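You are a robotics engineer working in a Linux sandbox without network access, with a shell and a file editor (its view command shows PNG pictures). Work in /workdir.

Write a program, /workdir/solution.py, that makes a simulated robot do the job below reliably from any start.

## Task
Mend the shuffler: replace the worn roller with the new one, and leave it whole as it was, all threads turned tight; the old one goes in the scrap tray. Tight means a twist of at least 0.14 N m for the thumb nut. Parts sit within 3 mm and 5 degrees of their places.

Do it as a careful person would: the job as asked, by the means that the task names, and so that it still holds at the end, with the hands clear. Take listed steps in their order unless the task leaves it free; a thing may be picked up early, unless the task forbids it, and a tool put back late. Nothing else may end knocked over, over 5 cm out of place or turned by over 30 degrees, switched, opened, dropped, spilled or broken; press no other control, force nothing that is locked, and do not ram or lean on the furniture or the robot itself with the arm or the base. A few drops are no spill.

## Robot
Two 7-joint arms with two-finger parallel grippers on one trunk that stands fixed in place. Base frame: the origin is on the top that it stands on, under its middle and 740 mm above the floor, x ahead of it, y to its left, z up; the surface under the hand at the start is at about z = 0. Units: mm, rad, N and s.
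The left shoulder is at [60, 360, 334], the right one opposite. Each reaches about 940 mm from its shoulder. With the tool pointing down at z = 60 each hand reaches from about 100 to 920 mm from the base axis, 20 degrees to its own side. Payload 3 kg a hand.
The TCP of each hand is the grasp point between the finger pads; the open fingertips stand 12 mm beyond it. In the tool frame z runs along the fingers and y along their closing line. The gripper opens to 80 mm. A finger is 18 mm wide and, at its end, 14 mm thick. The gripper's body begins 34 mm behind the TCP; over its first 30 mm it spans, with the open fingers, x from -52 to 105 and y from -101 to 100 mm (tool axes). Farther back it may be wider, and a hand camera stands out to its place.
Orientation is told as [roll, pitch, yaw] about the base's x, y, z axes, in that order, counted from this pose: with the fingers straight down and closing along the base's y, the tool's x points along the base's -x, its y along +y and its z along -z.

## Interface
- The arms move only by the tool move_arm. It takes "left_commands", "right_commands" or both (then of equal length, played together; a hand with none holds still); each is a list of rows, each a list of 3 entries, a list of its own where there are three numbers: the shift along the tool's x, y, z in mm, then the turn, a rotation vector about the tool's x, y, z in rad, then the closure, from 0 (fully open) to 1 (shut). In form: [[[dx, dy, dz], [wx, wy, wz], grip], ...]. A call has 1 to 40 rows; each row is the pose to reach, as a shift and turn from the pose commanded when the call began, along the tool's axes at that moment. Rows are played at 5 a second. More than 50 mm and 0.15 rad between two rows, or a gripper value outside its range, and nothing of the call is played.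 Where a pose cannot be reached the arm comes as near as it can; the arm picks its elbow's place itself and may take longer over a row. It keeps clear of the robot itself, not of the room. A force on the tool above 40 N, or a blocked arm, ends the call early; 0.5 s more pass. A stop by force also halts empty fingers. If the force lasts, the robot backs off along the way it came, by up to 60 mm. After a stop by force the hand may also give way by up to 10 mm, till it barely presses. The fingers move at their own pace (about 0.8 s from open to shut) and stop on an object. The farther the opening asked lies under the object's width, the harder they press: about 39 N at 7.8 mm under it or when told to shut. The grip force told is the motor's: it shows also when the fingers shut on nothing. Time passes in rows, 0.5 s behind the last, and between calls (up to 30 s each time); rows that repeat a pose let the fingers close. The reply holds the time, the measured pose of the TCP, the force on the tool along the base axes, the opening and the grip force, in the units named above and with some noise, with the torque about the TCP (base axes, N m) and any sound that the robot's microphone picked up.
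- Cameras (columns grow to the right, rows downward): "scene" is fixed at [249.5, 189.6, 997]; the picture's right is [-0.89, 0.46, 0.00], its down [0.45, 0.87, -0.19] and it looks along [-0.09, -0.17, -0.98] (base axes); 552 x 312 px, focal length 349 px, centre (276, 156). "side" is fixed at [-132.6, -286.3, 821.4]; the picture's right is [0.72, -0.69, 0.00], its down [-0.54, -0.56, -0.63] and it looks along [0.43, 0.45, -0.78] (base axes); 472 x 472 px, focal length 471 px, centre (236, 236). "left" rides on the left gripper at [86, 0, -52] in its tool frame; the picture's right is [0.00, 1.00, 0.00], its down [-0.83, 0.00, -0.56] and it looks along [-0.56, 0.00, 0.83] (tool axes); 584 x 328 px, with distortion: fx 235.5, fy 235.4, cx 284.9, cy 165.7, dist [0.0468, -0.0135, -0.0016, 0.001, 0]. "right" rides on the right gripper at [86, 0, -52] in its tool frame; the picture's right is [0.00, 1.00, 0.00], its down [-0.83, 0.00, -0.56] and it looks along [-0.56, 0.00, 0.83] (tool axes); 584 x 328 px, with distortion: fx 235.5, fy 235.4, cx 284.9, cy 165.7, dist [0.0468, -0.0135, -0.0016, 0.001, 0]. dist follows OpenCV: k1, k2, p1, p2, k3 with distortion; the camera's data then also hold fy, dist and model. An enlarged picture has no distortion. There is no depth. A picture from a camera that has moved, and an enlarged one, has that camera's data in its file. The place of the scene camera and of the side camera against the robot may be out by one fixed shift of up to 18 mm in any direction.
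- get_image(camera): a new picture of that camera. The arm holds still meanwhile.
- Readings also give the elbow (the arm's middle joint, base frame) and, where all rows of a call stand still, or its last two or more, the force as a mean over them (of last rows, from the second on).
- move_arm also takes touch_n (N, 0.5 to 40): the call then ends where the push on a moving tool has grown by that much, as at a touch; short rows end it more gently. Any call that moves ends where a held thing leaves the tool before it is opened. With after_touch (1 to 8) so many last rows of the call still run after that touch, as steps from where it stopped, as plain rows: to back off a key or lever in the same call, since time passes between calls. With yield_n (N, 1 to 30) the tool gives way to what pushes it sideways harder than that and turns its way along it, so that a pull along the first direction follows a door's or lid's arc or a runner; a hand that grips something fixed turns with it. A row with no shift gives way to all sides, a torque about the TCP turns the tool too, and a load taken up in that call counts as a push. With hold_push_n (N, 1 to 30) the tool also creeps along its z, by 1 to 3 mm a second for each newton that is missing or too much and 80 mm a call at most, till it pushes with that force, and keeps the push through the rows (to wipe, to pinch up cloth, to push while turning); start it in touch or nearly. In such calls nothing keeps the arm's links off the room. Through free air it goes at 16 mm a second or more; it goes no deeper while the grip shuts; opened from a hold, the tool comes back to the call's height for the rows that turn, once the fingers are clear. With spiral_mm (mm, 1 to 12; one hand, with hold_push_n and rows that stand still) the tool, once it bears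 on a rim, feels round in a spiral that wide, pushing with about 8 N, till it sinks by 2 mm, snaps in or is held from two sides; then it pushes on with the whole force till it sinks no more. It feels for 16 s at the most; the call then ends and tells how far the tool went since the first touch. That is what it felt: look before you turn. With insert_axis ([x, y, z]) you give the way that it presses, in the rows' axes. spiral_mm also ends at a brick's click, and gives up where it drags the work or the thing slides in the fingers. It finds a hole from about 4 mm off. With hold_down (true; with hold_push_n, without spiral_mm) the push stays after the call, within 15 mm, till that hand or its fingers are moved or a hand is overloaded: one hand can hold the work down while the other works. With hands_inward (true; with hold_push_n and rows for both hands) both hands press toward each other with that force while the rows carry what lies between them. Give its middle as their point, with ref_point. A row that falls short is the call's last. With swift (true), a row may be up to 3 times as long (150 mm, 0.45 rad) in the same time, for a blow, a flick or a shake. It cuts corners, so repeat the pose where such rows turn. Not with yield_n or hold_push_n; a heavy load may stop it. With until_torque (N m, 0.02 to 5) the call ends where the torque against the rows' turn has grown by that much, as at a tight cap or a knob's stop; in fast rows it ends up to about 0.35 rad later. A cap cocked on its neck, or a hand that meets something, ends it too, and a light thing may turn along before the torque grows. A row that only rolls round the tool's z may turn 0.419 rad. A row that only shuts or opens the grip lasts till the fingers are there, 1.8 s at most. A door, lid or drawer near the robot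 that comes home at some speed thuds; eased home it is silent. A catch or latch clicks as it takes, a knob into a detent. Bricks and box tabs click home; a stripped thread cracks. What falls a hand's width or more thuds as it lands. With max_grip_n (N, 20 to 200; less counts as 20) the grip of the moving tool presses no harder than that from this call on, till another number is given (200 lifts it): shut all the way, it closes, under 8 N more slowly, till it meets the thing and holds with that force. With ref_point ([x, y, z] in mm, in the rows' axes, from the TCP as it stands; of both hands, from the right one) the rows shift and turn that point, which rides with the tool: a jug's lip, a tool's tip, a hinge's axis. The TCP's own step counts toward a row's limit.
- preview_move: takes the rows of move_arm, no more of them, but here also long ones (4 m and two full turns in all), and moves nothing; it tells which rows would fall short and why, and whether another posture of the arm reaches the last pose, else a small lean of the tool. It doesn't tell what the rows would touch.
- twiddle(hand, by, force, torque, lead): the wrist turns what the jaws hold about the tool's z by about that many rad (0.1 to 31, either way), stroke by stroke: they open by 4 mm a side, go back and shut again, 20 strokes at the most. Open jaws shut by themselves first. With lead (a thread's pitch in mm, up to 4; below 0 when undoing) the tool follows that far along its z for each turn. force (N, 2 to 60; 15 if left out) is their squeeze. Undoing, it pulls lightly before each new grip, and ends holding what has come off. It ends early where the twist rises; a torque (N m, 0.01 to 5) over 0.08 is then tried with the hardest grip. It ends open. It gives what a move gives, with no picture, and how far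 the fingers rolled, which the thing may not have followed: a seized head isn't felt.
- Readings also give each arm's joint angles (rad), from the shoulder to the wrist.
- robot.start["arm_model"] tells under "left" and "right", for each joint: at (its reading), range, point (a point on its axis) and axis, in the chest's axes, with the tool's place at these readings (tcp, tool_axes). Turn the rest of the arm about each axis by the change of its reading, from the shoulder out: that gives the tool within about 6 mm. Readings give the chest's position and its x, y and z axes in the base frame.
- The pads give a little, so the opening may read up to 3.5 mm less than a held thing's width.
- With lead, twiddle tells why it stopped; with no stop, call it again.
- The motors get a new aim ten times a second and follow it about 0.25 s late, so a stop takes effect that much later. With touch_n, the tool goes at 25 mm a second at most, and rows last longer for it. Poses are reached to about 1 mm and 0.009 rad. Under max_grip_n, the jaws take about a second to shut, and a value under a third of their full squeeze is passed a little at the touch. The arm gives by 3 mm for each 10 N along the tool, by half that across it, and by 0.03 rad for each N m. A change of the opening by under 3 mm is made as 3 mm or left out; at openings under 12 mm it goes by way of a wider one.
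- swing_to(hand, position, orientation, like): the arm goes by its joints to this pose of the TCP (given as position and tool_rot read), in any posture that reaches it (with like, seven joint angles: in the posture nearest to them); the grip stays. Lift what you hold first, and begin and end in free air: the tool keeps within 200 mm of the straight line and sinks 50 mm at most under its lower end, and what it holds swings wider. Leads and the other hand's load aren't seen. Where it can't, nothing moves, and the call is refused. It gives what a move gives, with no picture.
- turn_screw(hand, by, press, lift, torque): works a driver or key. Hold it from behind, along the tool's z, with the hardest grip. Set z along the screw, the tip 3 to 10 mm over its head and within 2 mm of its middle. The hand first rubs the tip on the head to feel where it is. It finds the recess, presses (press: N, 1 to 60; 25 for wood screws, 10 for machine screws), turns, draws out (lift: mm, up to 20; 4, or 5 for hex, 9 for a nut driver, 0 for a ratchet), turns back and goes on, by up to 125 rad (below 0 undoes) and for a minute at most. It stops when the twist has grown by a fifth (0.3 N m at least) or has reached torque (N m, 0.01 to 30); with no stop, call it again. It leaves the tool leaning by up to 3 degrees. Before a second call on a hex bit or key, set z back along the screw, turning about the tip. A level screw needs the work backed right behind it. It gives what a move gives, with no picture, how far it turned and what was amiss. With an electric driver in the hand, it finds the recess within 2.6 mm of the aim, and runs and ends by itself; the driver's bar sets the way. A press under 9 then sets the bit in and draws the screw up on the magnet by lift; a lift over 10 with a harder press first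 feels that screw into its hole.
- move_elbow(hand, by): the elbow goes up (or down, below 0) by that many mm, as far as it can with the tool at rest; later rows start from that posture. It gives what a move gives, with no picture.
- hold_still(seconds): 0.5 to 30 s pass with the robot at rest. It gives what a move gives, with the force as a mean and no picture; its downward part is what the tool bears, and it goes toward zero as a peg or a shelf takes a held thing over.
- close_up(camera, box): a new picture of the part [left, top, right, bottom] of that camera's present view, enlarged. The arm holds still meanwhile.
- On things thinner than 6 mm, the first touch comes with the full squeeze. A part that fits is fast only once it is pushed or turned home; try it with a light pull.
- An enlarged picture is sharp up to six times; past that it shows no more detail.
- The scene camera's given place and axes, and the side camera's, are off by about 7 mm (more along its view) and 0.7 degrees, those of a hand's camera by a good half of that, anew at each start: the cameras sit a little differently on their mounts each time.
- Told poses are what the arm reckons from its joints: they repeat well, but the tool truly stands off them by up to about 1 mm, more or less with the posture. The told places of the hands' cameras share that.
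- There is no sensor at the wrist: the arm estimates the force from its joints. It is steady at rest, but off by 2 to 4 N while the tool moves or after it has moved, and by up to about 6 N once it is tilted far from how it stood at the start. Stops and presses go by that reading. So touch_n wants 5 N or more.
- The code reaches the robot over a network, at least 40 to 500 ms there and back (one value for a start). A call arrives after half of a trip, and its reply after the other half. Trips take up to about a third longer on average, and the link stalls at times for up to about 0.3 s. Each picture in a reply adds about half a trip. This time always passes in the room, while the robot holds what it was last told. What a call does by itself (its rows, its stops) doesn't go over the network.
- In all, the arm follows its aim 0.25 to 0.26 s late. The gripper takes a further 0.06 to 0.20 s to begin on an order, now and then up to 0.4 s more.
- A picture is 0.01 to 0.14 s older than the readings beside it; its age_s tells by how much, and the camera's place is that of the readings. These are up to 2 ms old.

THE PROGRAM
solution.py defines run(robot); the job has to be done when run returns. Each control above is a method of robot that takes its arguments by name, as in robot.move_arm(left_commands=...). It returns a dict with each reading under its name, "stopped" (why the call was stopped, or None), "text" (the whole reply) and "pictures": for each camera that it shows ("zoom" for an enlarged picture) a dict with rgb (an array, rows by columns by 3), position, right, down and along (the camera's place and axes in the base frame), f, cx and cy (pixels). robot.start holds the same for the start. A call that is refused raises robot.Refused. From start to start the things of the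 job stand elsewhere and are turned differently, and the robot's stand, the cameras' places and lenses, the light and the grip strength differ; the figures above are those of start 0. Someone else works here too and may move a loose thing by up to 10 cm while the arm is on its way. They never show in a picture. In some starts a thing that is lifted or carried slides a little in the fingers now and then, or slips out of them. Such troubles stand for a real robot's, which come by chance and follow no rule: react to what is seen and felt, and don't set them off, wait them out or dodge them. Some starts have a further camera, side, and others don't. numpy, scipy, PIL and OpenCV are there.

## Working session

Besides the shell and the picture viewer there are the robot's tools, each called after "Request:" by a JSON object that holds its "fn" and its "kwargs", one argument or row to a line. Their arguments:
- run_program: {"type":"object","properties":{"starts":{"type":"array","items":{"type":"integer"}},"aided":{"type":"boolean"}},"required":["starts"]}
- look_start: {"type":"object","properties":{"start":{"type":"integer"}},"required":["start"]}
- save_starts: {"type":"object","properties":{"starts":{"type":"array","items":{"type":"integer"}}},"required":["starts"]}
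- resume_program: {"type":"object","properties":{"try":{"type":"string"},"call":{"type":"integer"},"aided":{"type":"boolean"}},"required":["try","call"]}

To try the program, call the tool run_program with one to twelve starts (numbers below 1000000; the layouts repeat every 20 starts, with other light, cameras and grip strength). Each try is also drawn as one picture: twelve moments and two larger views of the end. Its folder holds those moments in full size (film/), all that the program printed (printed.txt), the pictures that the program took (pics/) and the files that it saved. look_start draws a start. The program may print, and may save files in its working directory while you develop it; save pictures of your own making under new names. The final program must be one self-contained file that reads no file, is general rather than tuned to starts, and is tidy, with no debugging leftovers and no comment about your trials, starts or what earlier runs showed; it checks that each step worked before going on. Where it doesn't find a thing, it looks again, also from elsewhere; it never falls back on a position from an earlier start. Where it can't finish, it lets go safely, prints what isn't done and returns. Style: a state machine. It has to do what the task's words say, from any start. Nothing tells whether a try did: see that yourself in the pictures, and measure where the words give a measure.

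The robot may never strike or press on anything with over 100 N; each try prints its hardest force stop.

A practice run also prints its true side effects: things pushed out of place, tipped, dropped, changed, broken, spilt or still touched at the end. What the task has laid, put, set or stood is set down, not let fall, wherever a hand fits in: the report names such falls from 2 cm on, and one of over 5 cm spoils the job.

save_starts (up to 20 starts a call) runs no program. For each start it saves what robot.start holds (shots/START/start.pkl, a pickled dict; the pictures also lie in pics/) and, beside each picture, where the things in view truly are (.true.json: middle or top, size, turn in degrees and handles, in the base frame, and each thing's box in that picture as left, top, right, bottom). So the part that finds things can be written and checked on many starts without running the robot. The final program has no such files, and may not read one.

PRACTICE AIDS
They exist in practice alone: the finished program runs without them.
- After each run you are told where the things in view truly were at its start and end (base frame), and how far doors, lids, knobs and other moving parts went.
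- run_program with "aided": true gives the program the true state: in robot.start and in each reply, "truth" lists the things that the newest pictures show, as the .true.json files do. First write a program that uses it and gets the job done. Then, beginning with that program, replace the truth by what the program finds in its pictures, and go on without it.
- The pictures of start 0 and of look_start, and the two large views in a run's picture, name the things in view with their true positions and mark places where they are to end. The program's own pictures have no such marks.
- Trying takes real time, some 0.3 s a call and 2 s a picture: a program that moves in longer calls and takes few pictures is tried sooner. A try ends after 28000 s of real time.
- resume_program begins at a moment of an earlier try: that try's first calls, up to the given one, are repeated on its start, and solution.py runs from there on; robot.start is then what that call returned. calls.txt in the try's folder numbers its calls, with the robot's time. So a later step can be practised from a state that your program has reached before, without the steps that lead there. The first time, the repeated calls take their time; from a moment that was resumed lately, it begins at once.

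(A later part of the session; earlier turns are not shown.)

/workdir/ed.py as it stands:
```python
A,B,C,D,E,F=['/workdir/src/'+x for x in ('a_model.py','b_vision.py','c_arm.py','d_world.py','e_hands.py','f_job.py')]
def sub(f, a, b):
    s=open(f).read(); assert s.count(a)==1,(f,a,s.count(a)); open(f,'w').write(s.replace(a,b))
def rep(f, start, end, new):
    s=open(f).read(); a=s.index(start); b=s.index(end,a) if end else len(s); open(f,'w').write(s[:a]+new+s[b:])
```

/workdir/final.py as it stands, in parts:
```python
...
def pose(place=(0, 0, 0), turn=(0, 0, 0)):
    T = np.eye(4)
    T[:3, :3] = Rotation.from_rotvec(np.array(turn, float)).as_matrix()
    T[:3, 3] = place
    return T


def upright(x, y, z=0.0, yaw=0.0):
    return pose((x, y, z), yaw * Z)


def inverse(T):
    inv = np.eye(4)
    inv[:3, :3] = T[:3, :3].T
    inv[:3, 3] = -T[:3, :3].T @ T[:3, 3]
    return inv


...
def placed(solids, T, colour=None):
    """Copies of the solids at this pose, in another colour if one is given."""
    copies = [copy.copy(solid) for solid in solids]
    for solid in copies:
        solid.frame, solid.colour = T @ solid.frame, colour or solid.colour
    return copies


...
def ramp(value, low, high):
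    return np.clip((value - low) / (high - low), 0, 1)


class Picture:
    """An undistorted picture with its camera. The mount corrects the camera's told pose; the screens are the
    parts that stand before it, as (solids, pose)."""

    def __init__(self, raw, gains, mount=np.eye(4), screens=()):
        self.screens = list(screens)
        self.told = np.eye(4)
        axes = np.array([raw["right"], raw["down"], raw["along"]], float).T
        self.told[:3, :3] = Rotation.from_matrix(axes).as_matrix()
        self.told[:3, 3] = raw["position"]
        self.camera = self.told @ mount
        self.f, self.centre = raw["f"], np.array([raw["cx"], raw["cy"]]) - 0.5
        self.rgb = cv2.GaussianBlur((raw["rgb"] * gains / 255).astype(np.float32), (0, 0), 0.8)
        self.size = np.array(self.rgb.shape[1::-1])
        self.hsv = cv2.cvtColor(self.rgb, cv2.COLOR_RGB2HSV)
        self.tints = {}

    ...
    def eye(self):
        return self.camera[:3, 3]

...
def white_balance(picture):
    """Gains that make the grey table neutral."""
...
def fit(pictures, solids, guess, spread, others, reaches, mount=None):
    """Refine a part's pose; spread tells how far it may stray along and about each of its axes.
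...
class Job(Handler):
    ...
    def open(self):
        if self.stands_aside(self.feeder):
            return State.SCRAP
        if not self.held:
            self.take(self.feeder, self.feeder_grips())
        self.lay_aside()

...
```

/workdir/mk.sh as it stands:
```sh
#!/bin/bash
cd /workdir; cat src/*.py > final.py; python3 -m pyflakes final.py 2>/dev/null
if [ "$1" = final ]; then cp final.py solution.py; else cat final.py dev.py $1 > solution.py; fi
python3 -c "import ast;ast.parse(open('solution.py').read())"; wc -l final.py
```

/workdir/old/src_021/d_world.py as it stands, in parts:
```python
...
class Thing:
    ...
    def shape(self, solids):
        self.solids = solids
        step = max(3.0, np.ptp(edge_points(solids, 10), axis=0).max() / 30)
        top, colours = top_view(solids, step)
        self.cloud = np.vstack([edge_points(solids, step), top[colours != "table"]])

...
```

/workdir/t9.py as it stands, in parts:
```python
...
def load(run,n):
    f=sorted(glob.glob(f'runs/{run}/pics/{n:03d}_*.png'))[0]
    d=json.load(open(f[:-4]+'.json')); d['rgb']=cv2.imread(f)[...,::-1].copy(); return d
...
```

View /workdir/v/a.png

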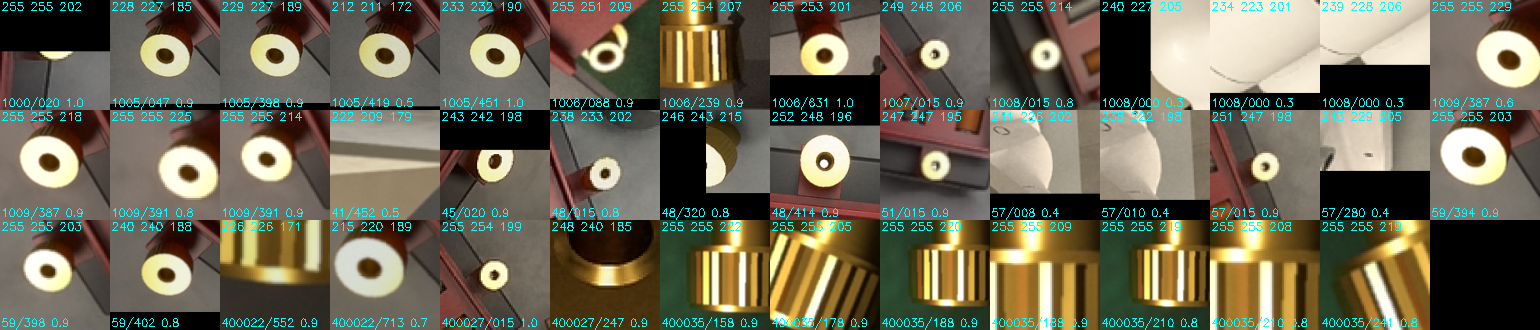

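```bash
cd /workdir && cp final.py final_044.py && python3 - <<'EOF'
from ed import *
sub(B, '''class Picture:
    """An undistorted''', '''def without_glare(rgb):
    """Brass that mirrors a lamp turns pale yellow, with its red and green clipped; give it its colour back."""
    red, green, blue = np.moveaxis(rgb, 2, 0)
    glare = ramp(green, 0.72, 0.8) * ramp(green - blue - np.maximum(red - green, 0), 0.06, 0.1)
    return rgb + glare[..., None] * (red[..., None] * np.float32([1, 0.85, 0.42]) - rgb)


class Picture:
    """An undistorted''')
sub(B, '''        self.rgb = cv2.GaussianBlur((raw["rgb"] * gains / 255).astype(np.float32), (0, 0), 0.8)
''', '''        self.rgb = without_glare(cv2.GaussianBlur(np.float32(raw["rgb"]) / 255, (0, 0), 0.8)) * np.float32(gains)
''')
EOF
cat src/*.py > final.py
cat > t52.py <<'EOF'
import cv2, numpy as np, glob, json, sys, importlib
np.set_printoptions(precision=2, suppress=True)
M=importlib.import_module(sys.argv[1])
POSE={1000:((313,132,-84),(310,130,-82)),1001:((174,101,-91),(173,98,-91)),1002:((389,54,-114),(384,51,-114)),1003:((228,97,-141),(226,94,-142)),
1004:((296,141,-113),(294,140,-112)),1005:((268,117,-116),(268,116,-117)),1006:((236,104,-94),(234,101,-93)),1007:((293,104,-68),(290,101,-67)),1008:((172,52,-80),(170,46,-78)),1009:((388,4,-121),(385,3,-121))}
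def raw(f):
    d=json.load(open(f[:-3]+'json')); d['rgb']=cv2.imread(f)[...,::-1]; return d
def T(p): return M.upright(p[0],p[1],0,np.radians(p[2]))@M.pose((-46,0,0))
studs=[s for side in M.SIDES for s in M.placed(M.STUD,M.pose((0,side*M.STUD_Y,M.STUD_TOP)))]
base=M.SHUFFLER+studs+M.placed(M.FEEDER,M.FEEDER_SEAT)
for s,(a,b) in POSE.items():
    fs=sorted(glob.glob(f'runs/044_start{s}/pics/*_zoom.png'))
    calls=[l.split() for l in open(f'runs/044_start{s}/calls.txt')]
    gains=M.white_balance(M.Picture(raw(fs[0]),1.0))
    cal=[M.Picture(raw(f),gains) for f in fs[4:8]]
    whole=base+[x for seat in M.NUT_SEATS for x in M.placed(M.SEATED_NUT,seat)]
    P,share,mount=M.fit(cal,whole,T(a),M.FLAT,(),(12,8,5,3,2,1,1),np.eye(4))
    out=['%d cal %.2f'%(s,share)]
    tw=[i for i,c in enumerate(calls) if c[-1]=='twiddle' and calls[i-1][-1]=='twiddle']
    for i in tw:
        k=sum(c[-1]=='close_up' for c in calls[:i])
        pics=[M.Picture(raw(f),gains,mount) for f in fs[k:k+2]]
        P,share,_=M.fit(pics,base,T(b),M.FLAT,(),(8,5,3,2,1,1))
        for seat in M.NUT_SEATS:
            F,sh,_=M.fit(pics,M.SEATED_NUT,P@seat,M.IN_SEAT*[1,1,1,1,1,.001],[(base,P)],(2,1,1))
            if sh>0.1: out.append('%.2f dz %+.1f'%(sh,(M.inverse(P@seat)@F)[2,3]))
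        out.append('|')
    print('  '.join(out),flush=True)
EOF
(python3 t52.py final_044 > /tmp/o1 2>&1 & python3 t52.py final > /tmp/o2 2>&1; wait); echo before; cat /tmp/o1; echo after; cat /tmp/o2
```

```text
before
1000 cal 0.92  0.95 dz -0.2  |  0.72 dz -0.0  0.98 dz +0.0  |
1001 cal 0.90  0.96 dz -0.0  |  0.71 dz -0.1  0.96 dz -0.3  |
1002 cal 0.86  0.34 dz +0.8  |  0.73 dz -0.3  |  0.79 dz -0.4  0.97 dz -0.6  |
1003 cal 0.90  0.97 dz -0.4  |  0.96 dz -0.5  0.99 dz +0.2  |
1004 cal 0.90  0.88 dz -0.2  |  0.95 dz +0.6  0.95 dz -0.2  |
1005 cal 0.88  0.38 dz +1.1  |  0.94 dz +0.2  |  0.99 dz -0.0  1.00 dz +0.2  |
1006 cal 0.85  0.82 dz -0.2  |  0.55 dz -0.2  0.96 dz +0.1  |
1007 cal 0.91  0.82 dz -0.3  |  0.97 dz +0.2  1.00 dz +1.0  |
1008 cal 0.86  0.60 dz +0.1  |  0.62 dz +0.6  0.94 dz +0.2  |
1009 cal 0.86  0.23 dz +11.4  |  0.45 dz -0.3  |  0.48 dz -0.2  0.96 dz +0.4  |
after
1000 cal 0.92  0.95 dz -0.2  |  0.99 dz -0.0  0.98 dz +0.0  |
1001 cal 0.90  0.95 dz -0.0  |  0.92 dz -0.1  0.96 dz -0.3  |
1002 cal 0.88  0.96 dz +0.1  |  0.84 dz -0.3  |  0.93 dz -0.4  0.97 dz -0.6  |
1003 cal 0.90  0.97 dz -0.4  |  0.96 dz -0.5  0.99 dz +0.2  |
1004 cal 0.89  0.87 dz -0.2  |  0.95 dz +0.6  0.95 dz -0.2  |
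1005 cal 0.91  0.96 dz +0.3  |  0.94 dz +0.2  |  0.99 dz -0.0  1.00 dz +0.2  |
1006 cal 0.88  0.95 dz -0.3  |  0.95 dz -0.2  0.97 dz +0.1  |
1007 cal 0.92  0.90 dz -0.3  |  0.97 dz +0.2  1.00 dz +1.0  |
1008 cal 0.88  0.91 dz -0.3  |  0.95 dz +0.6  0.94 dz +0.3  |
1009 cal 0.89  0.84 dz -0.1  |  0.95 dz -0.4  |  0.74 dz +0.4  0.96 dz +0.4  |
```

```bash
cd /workdir && ./mk.sh final && cmp final.py solution.py && mkdir -p old/src_045 && cp src/*.py old/src_045/
```

```text
1873 final.py
```

Request:
{"fn": "run_program", "kwargs": {
  "starts": [1010,1011,1012,1013,1014,1015,1016,1017,1018,1019]
}}

```text
start 1010: the program ran to its end; ended at 1251 s after 443 calls; force stops 1, the hardest at 43 N; side effects: none; picture: runs/045_start1010/film.png
truly, at the start (base frame, mm): card shuffler middle [243.0, 47.0, 46.0], turned -72.0 degrees; card feeder middle [228.0, 91.0, 90.0], turned -72.0 degrees; feed roller middle [220.0, 115.0, 69.0], turned -72.0 degrees; new roller middle [358.0, 271.0, 19.0], turned -56.0 degrees; thumb nut middle [173.0, 74.0, 91.0], turned -72.0 degrees; thumb nut middle [283.0, 110.0, 91.0], turned -72.0 degrees; worn roller middle [236.0, 68.0, 69.0], turned -72.0 degrees; scrap tray top [255.0, -200.0, 4.0], turned -90.0 degrees; leaflet middle [542.0, -23.0, 133.0], turned -75.0 degrees; roller rest middle [358.0, 271.0, 11.0], turned -56.0 degrees; scrap tray middle [255.0, -200.0, 13.0], turned -90.0 degrees
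truly, at the end (base frame, mm): card shuffler middle [239.0, 40.0, 46.0], turned -67.0 degrees; card feeder middle [221.0, 83.0, 90.0], turned -68.0 degrees; feed roller middle [211.0, 106.0, 69.0], turned -67.0 degrees; new roller middle [230.0, 61.0, 69.0], turned -67.0 degrees; thumb nut middle [167.0, 61.0, 91.0], turned -21.0 degrees; thumb nut middle [274.0, 106.0, 91.0], turned -139.0 degrees; worn roller middle [253.0, -184.0, 15.0], turned 131.0 degrees; scrap tray top [255.0, -200.0, 4.0], turned -90.0 degrees; leaflet middle [542.0, -23.0, 133.0], turned -75.0 degrees; scrap tray middle [255.0, -200.0, 13.0], turned -90.0 degrees
The shuffler is mended.

start 1011: the program ran to its end; ended at 1267 s after 443 calls; force stops 0; side effects: none; picture: runs/045_start1011/film.png
truly, at the start (base frame, mm): card shuffler middle [277.0, 42.0, 46.0], turned -26.0 degrees; card feeder middle [236.0, 62.0, 90.0], turned -26.0 degrees; feed roller middle [213.0, 73.0, 69.0], turned -26.0 degrees; new roller middle [273.0, 275.0, 19.0], turned -62.0 degrees; thumb nut middle [210.0, 11.0, 91.0], turned -26.0 degrees; thumb nut middle [260.0, 115.0, 91.0], turned -26.0 degrees; worn roller middle [258.0, 52.0, 69.0], turned -26.0 degrees; scrap tray top [305.0, -200.0, 4.0], turned -90.0 degrees; leaflet middle [607.0, 22.0, 133.0], turned -92.0 degrees; scrap tray middle [305.0, -200.0, 13.0], turned -90.0 degrees; roller rest middle [273.0, 276.0, 11.0], turned -62.0 degrees
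truly, at the end (base frame, mm): card shuffler middle [278.0, 22.0, 46.0], turned -23.0 degrees; card feeder middle [236.0, 40.0, 90.0], turned -23.0 degrees; feed roller middle [212.0, 49.0, 69.0], turned -23.0 degrees; new roller middle [258.0, 30.0, 69.0], turned -23.0 degrees; thumb nut middle [212.0, -14.0, 91.0], turned -64.0 degrees; thumb nut middle [257.0, 93.0, 91.0], turned -76.0 degrees; worn roller middle [305.0, -200.0, 15.0], turned 122.0 degrees; scrap tray top [305.0, -200.0, 4.0], turned -90.0 degrees; scrap tray middle [305.0, -200.0, 13.0], turned -90.0 degrees; leaflet middle [607.0, 22.0, 133.0], turned -92.0 degrees
The shuffler is mended.

start 1012: the program ran to its end; ended at 1817 s after 468 calls; force stops 0; side effects: none; picture: runs/045_start1012/film.png
truly, at the start (base frame, mm): card shuffler middle [220.0, 149.0, 46.0], turned -18.0 degrees; card feeder middle [176.0, 163.0, 90.0], turned -18.0 degrees; feed roller middle [152.0, 171.0, 69.0], turned -18.0 degrees; new roller middle [344.0, 323.0, 19.0], turned -85.0 degrees; thumb nut middle [157.0, 108.0, 91.0], turned -18.0 degrees; thumb nut middle [193.0, 219.0, 91.0], turned -18.0 degrees; worn roller middle [199.0, 156.0, 69.0], turned -18.0 degrees; scrap tray top [305.0, -150.0, 4.0], turned -90.0 degrees; leaflet middle [558.0, 179.0, 133.0], turned -100.0 degrees; roller rest middle [344.0, 324.0, 11.0], turned -85.0 degrees; scrap tray middle [305.0, -150.0, 13.0], turned -90.0 degrees
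truly, at the end (base frame, mm): card shuffler middle [219.0, 144.0, 46.0], turned -15.0 degrees; card feeder middle [175.0, 157.0, 90.0], turned -15.0 degrees; feed roller middle [150.0, 163.0, 69.0], turned -15.0 degrees; new roller middle [198.0, 150.0, 69.0], turned -15.0 degrees; thumb nut middle [158.0, 100.0, 91.0], turned -119.0 degrees; thumb nut middle [189.0, 212.0, 91.0], turned -25.0 degrees; worn roller middle [305.0, -150.0, 15.0], turned -5.0 degrees; scrap tray top [305.0, -150.0, 4.0], turned -90.0 degrees; scrap tray middle [305.0, -150.0, 13.0], turned -90.0 degrees
The shuffler is mended.

start 1013: the program ran to its end; ended at 1260 s after 435 calls; force stops 0; side effects: none; picture: runs/045_start1013/film.png
truly, at the start (base frame, mm): card shuffler middle [322.0, 86.0, 46.0], turned -139.0 degrees; card feeder middle [357.0, 116.0, 90.0], turned -139.0 degrees; feed roller middle [376.0, 133.0, 69.0], turned -139.0 degrees; new roller middle [241.0, 268.0, 19.0], turned -109.0 degrees; thumb nut middle [319.0, 161.0, 91.0], turned -139.0 degrees; thumb nut middle [396.0, 74.0, 91.0], turned -139.0 degrees; worn roller middle [338.0, 100.0, 69.0], turned -139.0 degrees; scrap tray top [255.0, -200.0, 4.0], turned -90.0 degrees; leaflet middle [587.0, -69.0, 133.0], turned -84.0 degrees; scrap tray middle [255.0, -200.0, 13.0], turned -90.0 degrees; roller rest middle [241.0, 269.0, 11.0], turned -109.0 degrees
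truly, at the end (base frame, mm): card shuffler middle [320.0, 84.0, 46.0], turned -139.0 degrees; card feeder middle [355.0, 114.0, 90.0], turned -139.0 degrees; feed roller middle [374.0, 132.0, 69.0], turned -139.0 degrees; new roller middle [337.0, 99.0, 69.0], turned -139.0 degrees; thumb nut middle [317.0, 159.0, 91.0], turned -52.0 degrees; thumb nut middle [394.0, 72.0, 91.0], turned 74.0 degrees; worn roller middle [253.0, -184.0, 15.0], turned 131.0 degrees; scrap tray top [255.0, -200.0, 4.0], turned -90.0 degrees; leaflet middle [587.0, -69.0, 133.0], turned -84.0 degrees; scrap tray middle [255.0, -200.0, 13.0], turned -90.0 degrees
The shuffler is mended.

start 1014: the program ran to its end; ended at 1274 s after 428 calls; force stops 0; side effects: none; picture: runs/045_start1014/film.png
truly, at the start (base frame, mm): card shuffler middle [349.0, 133.0, 46.0], turned -109.0 degrees; card feeder middle [365.0, 176.0, 90.0], turned -109.0 degrees; feed roller middle [373.0, 200.0, 69.0], turned -109.0 degrees; new roller middle [375.0, 320.0, 19.0], turned -110.0 degrees; thumb nut middle [310.0, 196.0, 91.0], turned -109.0 degrees; thumb nut middle [420.0, 158.0, 91.0], turned -109.0 degrees; worn roller middle [356.0, 153.0, 69.0], turned -109.0 degrees; scrap tray top [305.0, -150.0, 4.0], turned -90.0 degrees; leaflet middle [602.0, 237.0, 133.0], turned -101.0 degrees; roller rest middle [375.0, 321.0, 11.0], turned -110.0 degrees; scrap tray middle [305.0, -150.0, 13.0], turned -90.0 degrees
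truly, at the end (base frame, mm): card shuffler middle [349.0, 132.0, 46.0], turned -110.0 degrees; card feeder middle [365.0, 174.0, 90.0], turned -109.0 degrees; feed roller middle [373.0, 199.0, 69.0], turned -110.0 degrees; new roller middle [357.0, 153.0, 69.0], turned -110.0 degrees; thumb nut middle [310.0, 196.0, 91.0], turned -14.0 degrees; thumb nut middle [419.0, 157.0, 91.0], turned 109.0 degrees; worn roller middle [306.0, -149.0, 15.0], turned -117.0 degrees; scrap tray top [305.0, -150.0, 4.0], turned -90.0 degrees; scrap tray middle [305.0, -150.0, 13.0], turned -90.0 degrees
The shuffler is mended.

start 1015: the program ran to its end; ended at 1311 s after 460 calls; force stops 0; side effects: none; picture: runs/045_start1015/film.png
truly, at the start (base frame, mm): card shuffler middle [328.0, 75.0, 46.0], turned -73.0 degrees; card feeder middle [314.0, 119.0, 90.0], turned -73.0 degrees; feed roller middle [307.0, 143.0, 69.0], turned -73.0 degrees; new roller middle [193.0, 294.0, 19.0], turned -92.0 degrees; thumb nut middle [259.0, 103.0, 91.0], turned -73.0 degrees; thumb nut middle [370.0, 137.0, 91.0], turned -73.0 degrees; worn roller middle [321.0, 96.0, 69.0], turned -73.0 degrees; scrap tray top [305.0, -150.0, 4.0], turned -90.0 degrees; leaflet middle [586.0, 136.0, 133.0], turned -97.0 degrees; roller rest middle [193.0, 294.0, 11.0], turned -92.0 degrees
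truly, at the end (base frame, mm): card shuffler middle [325.0, 72.0, 46.0], turned -71.0 degrees; card feeder middle [312.0, 115.0, 90.0], turned -71.0 degrees; feed roller middle [303.0, 140.0, 69.0], turned -71.0 degrees; new roller middle [318.0, 93.0, 69.0], turned -71.0 degrees; thumb nut middle [255.0, 98.0, 91.0], turned 62.0 degrees; thumb nut middle [365.0, 135.0, 91.0], turned 156.0 degrees; worn roller middle [305.0, -151.0, 15.0], turned -71.0 degrees; scrap tray top [305.0, -150.0, 4.0], turned -90.0 degrees; scrap tray middle [305.0, -150.0, 13.0], turned -90.0 degrees; leaflet middle [586.0, 136.0, 133.0], turned -97.0 degrees
The shuffler is mended.

start 1016: the program ran to its end; ended at 1329 s after 540 calls; force stops 0; side effects: none; picture: runs/045_start1016/film.png
truly, at the start (base frame, mm): card shuffler middle [402.0, 170.0, 46.0], turned -117.0 degrees; card feeder middle [423.0, 211.0, 90.0], turned -117.0 degrees; feed roller middle [435.0, 234.0, 69.0], turned -117.0 degrees; new roller middle [171.0, 269.0, 19.0], turned -67.0 degrees; thumb nut middle [372.0, 238.0, 91.0], turned -117.0 degrees; thumb nut middle [475.0, 186.0, 91.0], turned -117.0 degrees; worn roller middle [412.0, 189.0, 69.0], turned -117.0 degrees; scrap tray top [305.0, -100.0, 4.0], turned -90.0 degrees; leaflet middle [645.0, 264.0, 133.0], turned -91.0 degrees; roller rest middle [170.0, 270.0, 11.0], turned -67.0 degrees; scrap tray middle [305.0, -100.0, 13.0], turned -90.0 degrees
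truly, at the end (base frame, mm): card shuffler middle [401.0, 170.0, 46.0], turned -117.0 degrees; card feeder middle [422.0, 210.0, 90.0], turned -117.0 degrees; feed roller middle [433.0, 234.0, 69.0], turned -117.0 degrees; new roller middle [411.0, 190.0, 69.0], turned -117.0 degrees; thumb nut middle [370.0, 238.0, 91.0], turned -103.0 degrees; thumb nut middle [474.0, 186.0, 91.0], turned -54.0 degrees; worn roller middle [304.0, -99.0, 15.0], turned -110.0 degrees; scrap tray top [305.0, -100.0, 4.0], turned -90.0 degrees; scrap tray middle [305.0, -100.0, 13.0], turned -90.0 degrees
The shuffler is mended.

start 1017: the program ran to its end; ended at 1331 s after 487 calls; force stops 0; side effects: none; picture: runs/045_start1017/film.png
truly, at the start (base frame, mm): card shuffler middle [286.0, 81.0, 46.0], turned -82.0 degrees; card feeder middle [279.0, 127.0, 90.0], turned -82.0 degrees; feed roller middle [276.0, 152.0, 69.0], turned -82.0 degrees; new roller middle [232.0, 259.0, 19.0], turned -125.0 degrees; thumb nut middle [222.0, 120.0, 91.0], turned -82.0 degrees; thumb nut middle [337.0, 136.0, 91.0], turned -82.0 degrees; worn roller middle [283.0, 103.0, 69.0], turned -82.0 degrees; scrap tray top [205.0, -200.0, 4.0], turned -90.0 degrees; leaflet middle [545.0, -39.0, 133.0], turned -93.0 degrees; roller rest middle [233.0, 259.0, 11.0], turned -125.0 degrees
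truly, at the end (base frame, mm): card shuffler middle [283.0, 77.0, 46.0], turned -79.0 degrees; card feeder middle [274.0, 122.0, 90.0], turned -79.0 degrees; feed roller middle [270.0, 148.0, 69.0], turned -79.0 degrees; new roller middle [279.0, 99.0, 69.0], turned -79.0 degrees; thumb nut middle [217.0, 113.0, 91.0], turned -63.0 degrees; thumb nut middle [331.0, 134.0, 91.0], turned -176.0 degrees; worn roller middle [201.0, -186.0, 15.0], turned 139.0 degrees; scrap tray top [205.0, -200.0, 4.0], turned -90.0 degrees; leaflet middle [545.0, -39.0, 133.0], turned -93.0 degrees; scrap tray middle [205.0, -200.0, 13.0], turned -90.0 degrees
While screwing the thumb nuts tight: the thumb nut is not where it was.
The shuffler is mended.

start 1018: the program ran to its end; ended at 1347 s after 626 calls; force stops 0; side effects: none; picture: runs/045_start1018/film.png
truly, at the start (base frame, mm): card shuffler middle [308.0, 166.0, 46.0], turned -118.0 degrees; card feeder middle [330.0, 207.0, 90.0], turned -118.0 degrees; feed roller middle [342.0, 229.0, 69.0], turned -118.0 degrees; new roller middle [194.0, 418.0, 19.0], turned -118.0 degrees; thumb nut middle [279.0, 235.0, 91.0], turned -118.0 degrees; thumb nut middle [381.0, 180.0, 91.0], turned -118.0 degrees; worn roller middle [318.0, 185.0, 69.0], turned -118.0 degrees; scrap tray top [305.0, -50.0, 4.0], turned -90.0 degrees; leaflet middle [585.0, 95.0, 133.0], turned -105.0 degrees; scrap tray middle [305.0, -50.0, 13.0], turned -90.0 degrees; roller rest middle [194.0, 418.0, 11.0], turned -118.0 degrees
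truly, at the end (base frame, mm): card shuffler middle [307.0, 166.0, 46.0], turned -119.0 degrees; card feeder middle [330.0, 206.0, 90.0], turned -118.0 degrees; feed roller middle [341.0, 229.0, 69.0], turned -119.0 degrees; new roller middle [317.0, 186.0, 69.0], turned -119.0 degrees; thumb nut middle [278.0, 235.0, 91.0], turned -70.0 degrees; thumb nut middle [380.0, 179.0, 91.0], turned -85.0 degrees; worn roller middle [306.0, -50.0, 15.0], turned -128.0 degrees; scrap tray top [305.0, -50.0, 4.0], turned -90.0 degrees; scrap tray middle [305.0, -50.0, 13.0], turned -90.0 degrees; leaflet middle [585.0, 95.0, 133.0], turned -105.0 degrees
While screwing the thumb nuts tight: the thumb nut is not where it was.
The shuffler is mended.

start 1019: the program ran to its end; ended at 1735 s after 654 calls; force stops 0; side effects: none; picture: runs/045_start1019/film.png
truly, at the start (base frame, mm): card shuffler middle [348.0, 36.0, 46.0], turned -118.0 degrees; card feeder middle [370.0, 76.0, 90.0], turned -118.0 degrees; feed roller middle [382.0, 99.0, 69.0], turned -118.0 degrees; new roller middle [324.0, 254.0, 19.0], turned -67.0 degrees; thumb nut middle [319.0, 104.0, 91.0], turned -118.0 degrees; thumb nut middle [421.0, 50.0, 91.0], turned -118.0 degrees; worn roller middle [358.0, 55.0, 69.0], turned -118.0 degrees; scrap tray top [255.0, -200.0, 4.0], turned -90.0 degrees; leaflet middle [576.0, 68.0, 133.0], turned -90.0 degrees; roller rest middle [324.0, 255.0, 11.0], turned -67.0 degrees; scrap tray middle [255.0, -200.0, 13.0], turned -90.0 degrees
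truly, at the end (base frame, mm): card shuffler middle [346.0, 34.0, 46.0], turned -118.0 degrees; card feeder middle [368.0, 74.0, 90.0], turned -118.0 degrees; feed roller middle [379.0, 97.0, 69.0], turned -118.0 degrees; new roller middle [357.0, 54.0, 69.0], turned -118.0 degrees; thumb nut middle [316.0, 103.0, 91.0], turned -23.0 degrees; thumb nut middle [419.0, 49.0, 91.0], turned 3.0 degrees; worn roller middle [252.0, -185.0, 15.0], turned 131.0 degrees; scrap tray top [255.0, -200.0, 4.0], turned -90.0 degrees; leaflet middle [576.0, 68.0, 133.0], turned -90.0 degrees; scrap tray middle [255.0, -200.0, 13.0], turned -90.0 degrees
While screwing the thumb nuts tight: the thumb nut is not where it was.
While screwing the thumb nuts tight: the thumb nut does not lie as it did.
While screwing the thumb nuts tight: there is no clear way there.
While screwing the thumb nuts tight: a thumb nut does not stand upright yet.
While screwing the thumb nuts tight: a thumb nut had to be set upright.
The shuffler is mended.
```

```bash
cd /workdir && ls runs/045_start1010 | head; awk 'NF!=4' runs/045_start1010/calls.txt | head; grep twiddle runs/045_start1010/calls.txt | tr '\n' ';'; echo; grep twiddle runs/045_start1019/calls.txt | tr '\n' ';'; echo; grep -il "stop" runs/045_start1010/*.* ; sed -n 120,200p dev.py
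```

```text
calls.txt
film
film.png
pics
printed.txt
solution.py
49 109.3 s twiddle;55 179.6 s twiddle;58 253.1 s twiddle;94 363.9 s twiddle;97 438.4 s twiddle;100 471.1 s twiddle;354 863.2 s twiddle;357 931.9 s twiddle;360 975.5 s twiddle;361 990.9 s twiddle;410 1112.8 s twiddle;413 1177.0 s twiddle;416 1203.7 s twiddle;417 1212.7 s twiddle;
50 161.4 s twiddle;53 235.3 s twiddle;56 269.2 s twiddle;92 398.4 s twiddle;95 472.9 s twiddle;98 518.7 s twiddle;339 966.4 s twiddle;342 1030.0 s twiddle;345 1067.8 s twiddle;346 1077.2 s twiddle;623 1591.0 s twiddle;626 1653.6 s twiddle;629 1690.4 s twiddle;630 1699.3 s twiddle;
runs/045_start1010/solution.py
Handler.check_hold = _ch2
import os as _os, re as _re
_START = int((_re.findall(r'start(\d+)', _os.getcwd()) or [0])[0]); log('cwd', _os.getcwd())
_rng = np.random.default_rng(_START); _dropped = set()
_visit = Mover.visit
def _visit2(self, options):
    who = _sys._getframe(1).f_code.co_name
    if (100000 <= _START < 300000 or (400000 <= _START < 500000 and self.held is not self.feeder)) and self.held and who == 'carry':
        key = (id(self.held), _sys._getframe(2).f_code.co_name)
        if key not in _dropped:
            _dropped.add(key)
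            if _rng.random() < (0.6 if _START < 200000 else 1 if _START < 300000 else 0.5):
                go = self.go
                def go2(path, **k):
                    if _rng.random() < 0.35: path = [raised(p, _rng.uniform(20, 60)) for p in path[:-1]] + path[-1:]
                    n = len(between([self.arm.stance] + list(path), 45, .14))
                    _state['drop'], _state['w'] = int(_rng.integers(0, max(1, n - 1))), self.held_width
                    return go(path, **k)
                self.go = go2
                try: return _visit(self, options)
                finally: del self.go; _state['drop'] = None
    return _visit(self, options)
Mover.visit = _visit2
_lift = Handler.lift
def _lift2(self, *a):
    if 300000 <= _START < 400000:
        fr = _sys._getframe(1)
        while fr.f_code.co_name.upper() not in State.__members__: fr = fr.f_back
        key = (id(self.held), fr.f_code.co_name)
        if key not in _dropped:
            _dropped.add(key)
            if _rng.random() < 0.8: _state['drop'], _state['w'] = int(_rng.integers(2, 6)), self.held_width
    try: return _lift(self, *a)
    finally: _state['drop'] = None
Handler.lift = _lift2
if 200000 <= _START < 300000:
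    def _unscrew(self):
        nut = self.nuts[_START // 20 % 2]
        log('== DROP TEST round', _state.get('round', 0))
        if self.stands_aside(nut):
            print('stands after round', _state.get('round', 0))
            _state['round'] = _state.get('round', 0) + 1
            if _state['round'] > 3: return State.DONE
            _dropped.discard((id(nut), 'seat'))
            pictures = self.measure(self.shuffler); self.take(nut, self.nut_grips(nut))
            tip = shifted(NUT_SEATS[_START // 20 % 2], THREAD_LENGTH * Z)
            self.seat(self.shuffler, pictures, [tip @ pose(turn=turn * Z) for turn in TWELFTHS], LEAD_IN)
        if nut.carrier is self.shuffler: self.turn_off(nut)
        elif not self.held: self.take(nut, self.nut_grips(nut))
        self.set_up(nut)
    Job.unscrew = _unscrew
if 500000 <= _START < 600000:
    def _unscrew(self):
        isnut = _START // 20 % 2; self.new.seat = SLOTS[1]
        thing = self.nuts[_START // 40 % 2] if isnut else self.new
        grips = lambda: self.nut_grips(thing) if isnut else ROLLER_GRIPS
        log('== DROP TEST round', _state.get('round', 0))
        if not _state.get('down'):
            if _state.get('round', 0) >= 3: return State.DONE
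            if thing.carrier is self.shuffler: self.turn_off(thing)
            elif not self.held: self.take(thing, grips())
            kind = (_state.get('round', 0) + _START // 80) % 3
            spot = [(_rng.uniform(85, 135), _rng.uniform(-45, 45), 95), (_rng.uniform(-40, 40), _rng.choice([-1, 1]) * _rng.uniform(78, 88), 60), (_rng.uniform(80, 135), _rng.uniform(-45, 45), 95)][kind]
            p = apply(self.shuffler.place, spot)
            self.visit(([s], None) for dz in (0, 20, 40, 60) for s in [self.arm.stance_for(tool_at(np.r_[p + dz * Z, 0, 0, y])) for y in _rng.permutation(TWELFTHS)] if s is not None and self.clearance(self.obstacles(), 4)(s))
            self.arm.open_to(self.held_width + 9); self.arm.open_to(0)
            log('!! INJECTED DROP at', self.arm.stance[:3].round(1).tolist(), np.round(spot))
            _state['down'] = 1; _state['round'] = _state.get('round', 0) + 1
            self.check_load()
        if not self.held: self.take(thing, grips())
        self.set_up(thing) if isnut else self.lay_aside()
        _state['down'] = 0; print('freed in round', _state['round'], 'at', round(_state['t']))
    Job.unscrew = _unscrew
def run(robot):
    try:
        Job(_Robot(robot)).run()
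    except Exception:
        log(_tb.format_exc()); print(_tb.format_exc()[-600:])
```

View /workdir/runs/045_start1010/film.png

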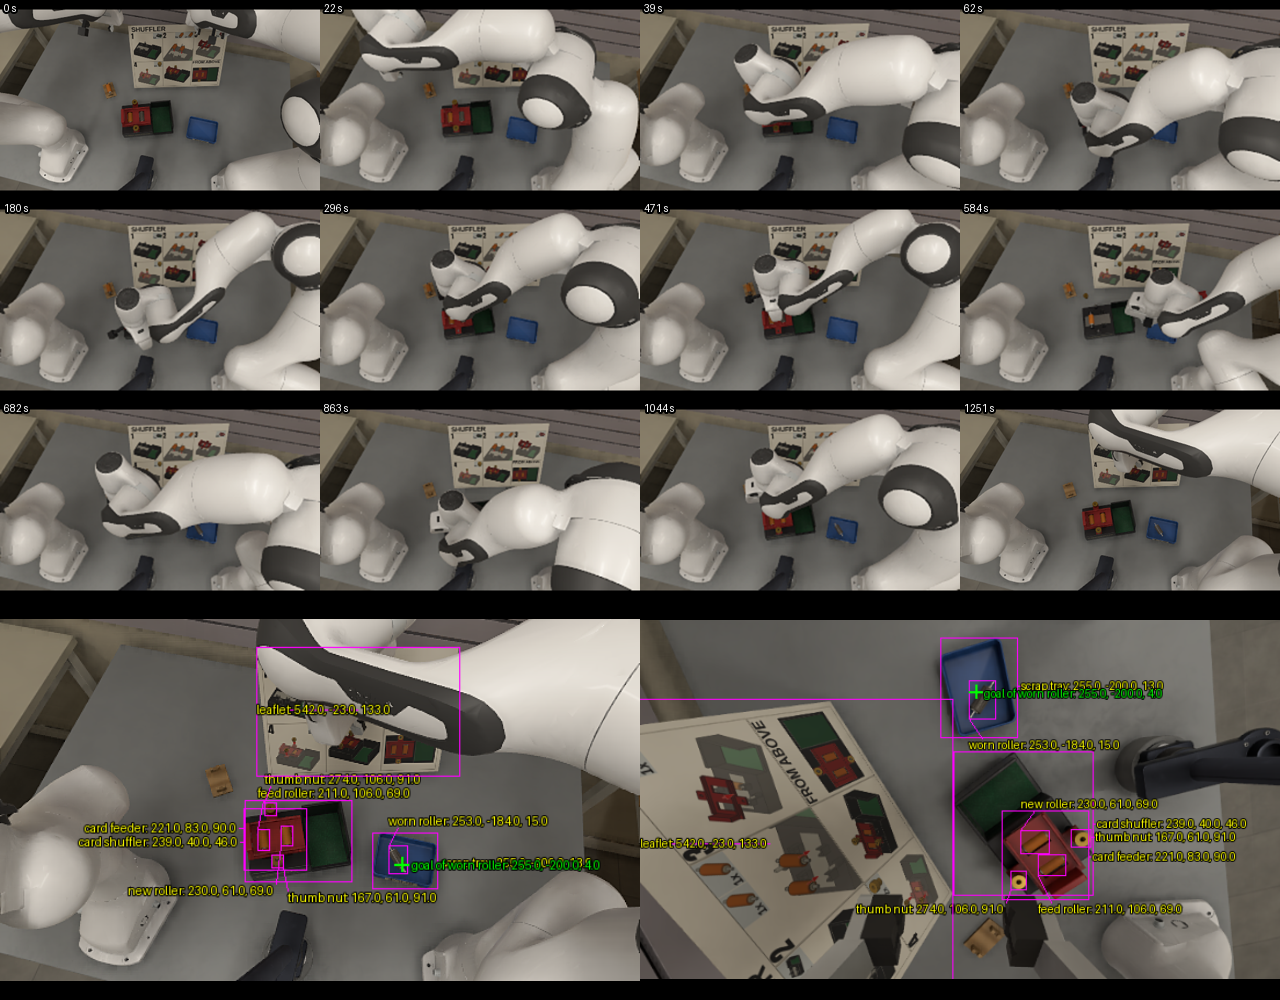

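View /workdir/runs/045_start1019/film.png

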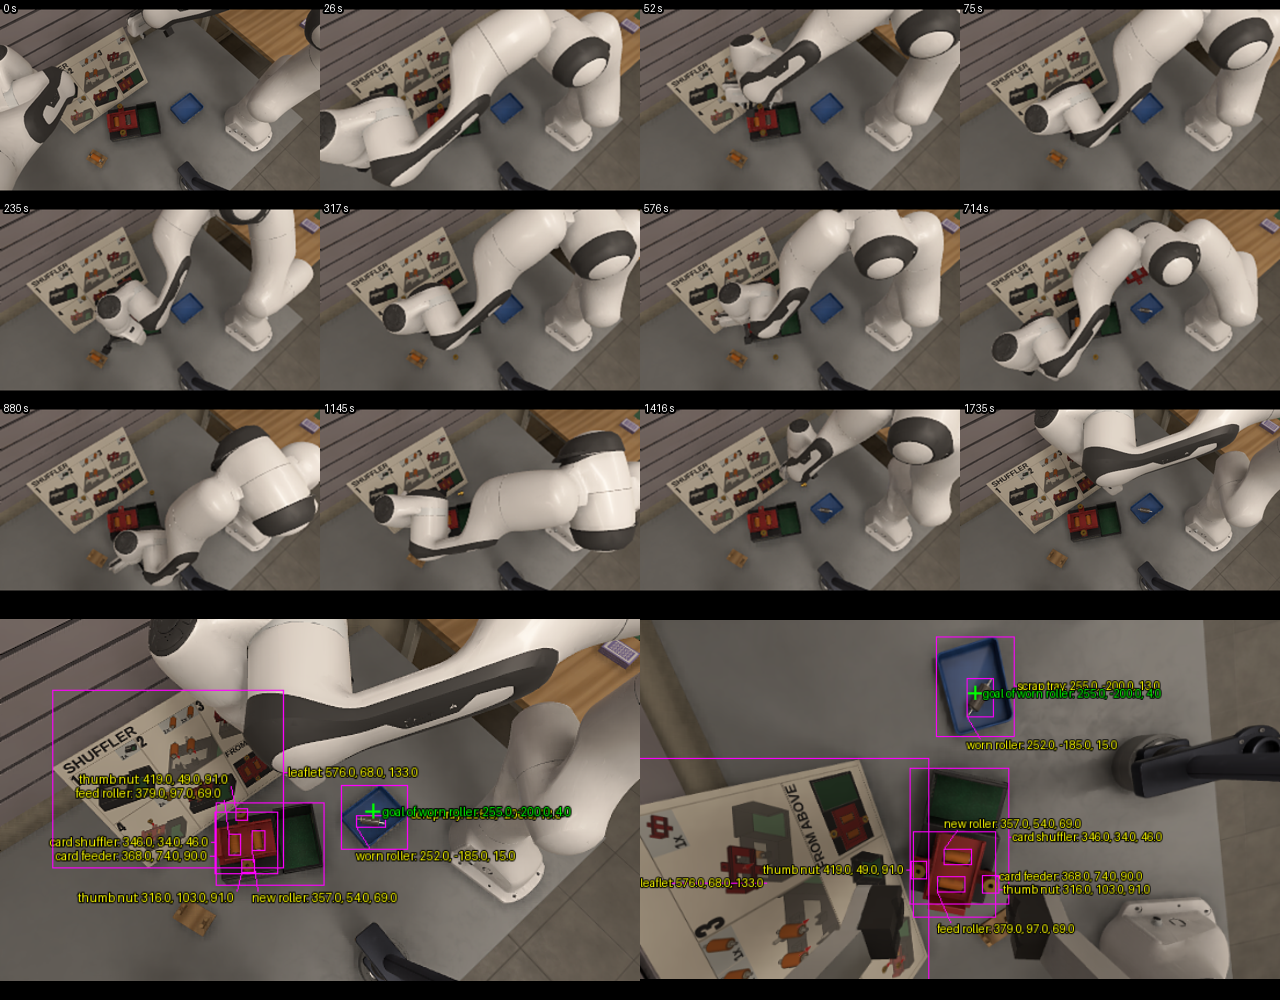

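```bash
cd /workdir && sed -n 44,58p runs/045_start1010/calls.txt && cat > solution.py <<'EOF'
def run(robot):
    print(robot.start["text"])
    print(robot.start.get("stopped"))
EOF
python3 - <<'EOF'
import cv2, numpy as np, glob
fs=sorted(glob.glob('runs/045_start1019/pics/*_zoom.png'))
calls=[l.split() for l in open('runs/045_start1019/calls.txt')]
cu=[c for c in calls if c[-1]=='close_up']
ims=[]
for f,c in zip(fs,cu):
    if 346<int(c[0])<480:
        im=cv2.imread(f); h,w=im.shape[:2]; sc=min(300/w,200/h); im=cv2.resize(im,None,fx=sc,fy=sc,interpolation=cv2.INTER_AREA)
        o=np.zeros((200,300,3),'u1'); o[:im.shape[0],:im.shape[1]]=im; cv2.putText(o,'%s %s'%(c[0],c[1]),(2,14),0,.5,(0,255,255),1); ims.append(o)
ims=ims[:25]
while len(ims)%5: ims.append(0*ims[0])
cv2.imwrite('v/a.png',np.vstack([np.hstack(ims[i:i+5]) for i in range(0,len(ims),5)]))
EOF
```

```text
44 62.2 s move_arm
45 63.2 s hold_still
46 63.2 s close_up
47 65.4 s move_arm
48 66.8 s move_arm
49 109.3 s twiddle
50 110.3 s move_arm
51 111.4 s move_arm
52 112.4 s move_arm
53 114.4 s move_arm
54 115.3 s move_arm
55 179.6 s twiddle
56 180.5 s move_arm
57 181.5 s move_arm
58 253.1 s twiddle
```

Request:
{"fn": "resume_program", "kwargs": {
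  "try": "045_start1010",
  "call": 49,
  "aided": true
}}

```text
start 1010: the program ran to its end; ended at 109 s after 0 calls; force stops 1, the hardest at 43 N; side effects: cs nut0 is still touched; picture: runs/046_start1010/film.png
truly, at the start (base frame, mm): card shuffler middle [243.0, 47.0, 46.0], turned -72.0 degrees; card feeder middle [228.0, 91.0, 90.0], turned -72.0 degrees; feed roller middle [220.0, 115.0, 69.0], turned -72.0 degrees; new roller middle [358.0, 271.0, 19.0], turned -56.0 degrees; thumb nut middle [173.0, 74.0, 91.0], turned -72.0 degrees; thumb nut middle [283.0, 110.0, 91.0], turned -72.0 degrees; worn roller middle [236.0, 68.0, 69.0], turned -72.0 degrees; scrap tray top [255.0, -200.0, 4.0], turned -90.0 degrees; leaflet middle [542.0, -23.0, 133.0], turned -75.0 degrees; roller rest middle [358.0, 271.0, 11.0], turned -56.0 degrees; scrap tray middle [255.0, -200.0, 13.0], turned -90.0 degrees
truly, at the end (base frame, mm): card shuffler middle [241.0, 43.0, 46.0], turned -69.0 degrees; card feeder middle [224.0, 86.0, 90.0], turned -69.0 degrees; feed roller middle [215.0, 110.0, 69.0], turned -69.0 degrees; new roller middle [358.0, 271.0, 19.0], turned -56.0 degrees; thumb nut middle [170.0, 66.0, 93.0], turned 130.0 degrees; thumb nut middle [278.0, 108.0, 91.0], turned -69.0 degrees; worn roller middle [233.0, 63.0, 69.0], turned -69.0 degrees; scrap tray top [255.0, -200.0, 4.0], turned -90.0 degrees; roller rest middle [358.0, 271.0, 11.0], turned -56.0 degrees; scrap tray middle [255.0, -200.0, 13.0], turned -90.0 degrees; leaflet middle [542.0, -23.0, 133.0], turned -75.0 degrees
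t: 109.3
left_position: [-140.2, 710.0, 400.2]
left_tool_rot: [-0.003, -0.002, 2.103]
left_ft_force: [1.1, -0.1, 0.3]
left_torque: [-0.09, 0.05, -0.04]
left_grip_width: 80.1
left_gripper_force: 0.0
left_joint angles: [-1.107, -0.738, -0.784, 2.356, -0.503, 1.382, 0.464]
left_elbow: [-68.2, 235.0, 607.0]
right_position: [169.0, 66.8, 104.9]
right_tool_rot: [0.004, -0.002, 2.267]
right_ft_force: [1.5, 0.9, -0.3]
right_torque: [-0.26, 0.32, 0.01]
right_grip_width: 20.7
right_gripper_force: 32.5
right_joint angles: [0.415, 0.237, 0.834, 2.58, -0.417, 0.436, -0.649]
right_elbow: [151.9, -252.0, 628.0]
chest position: [-0.0, 0.0, 334.1]
chest axes: [[1.0, 0.0, 0.0], [0.0, 1.0, 0.0], [0.0, 0.0, 1.0]]
stops so far: 1, the hardest at 43 N
stopped: the force on the tool passed its limit at 43 N (the readings are from after the stop); the commanded pose is now the measured one
fingers rolled: -9.774
strokes: 4
the force on the tool passed its limit at 43 N (the readings are from after the stop); the commanded pose is now the measured one
```

View /workdir/v/a.png

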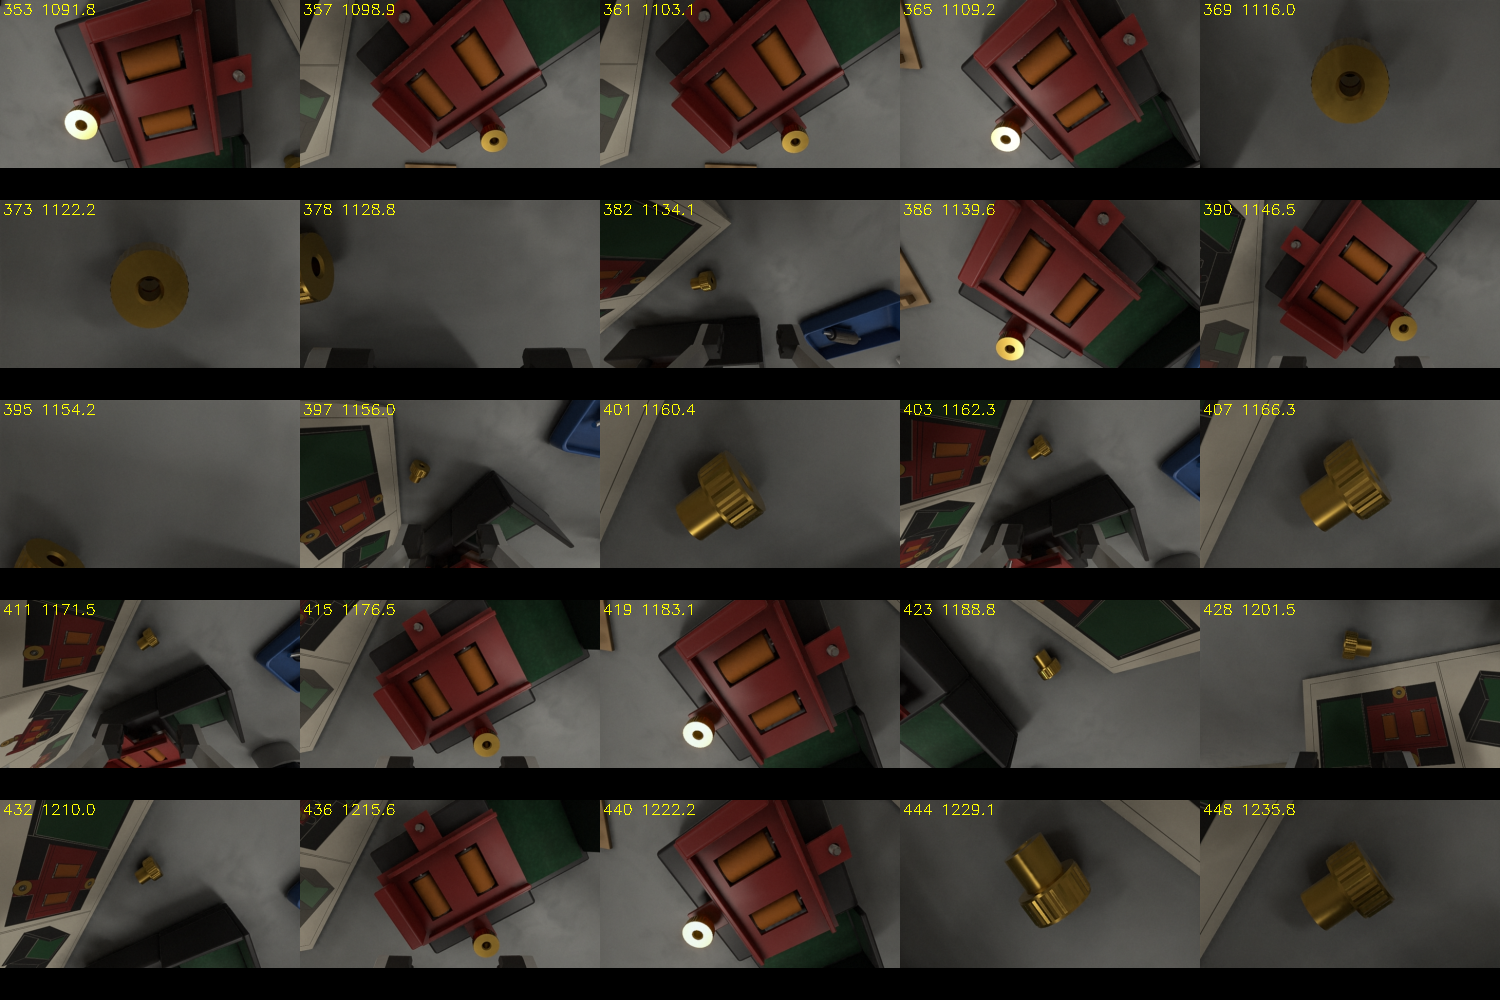

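```bash
cd /workdir && ./mk.sh final && cmp solution.py runs/045_start1010/solution.py && echo restored
```

```text
1873 final.py
restored
```

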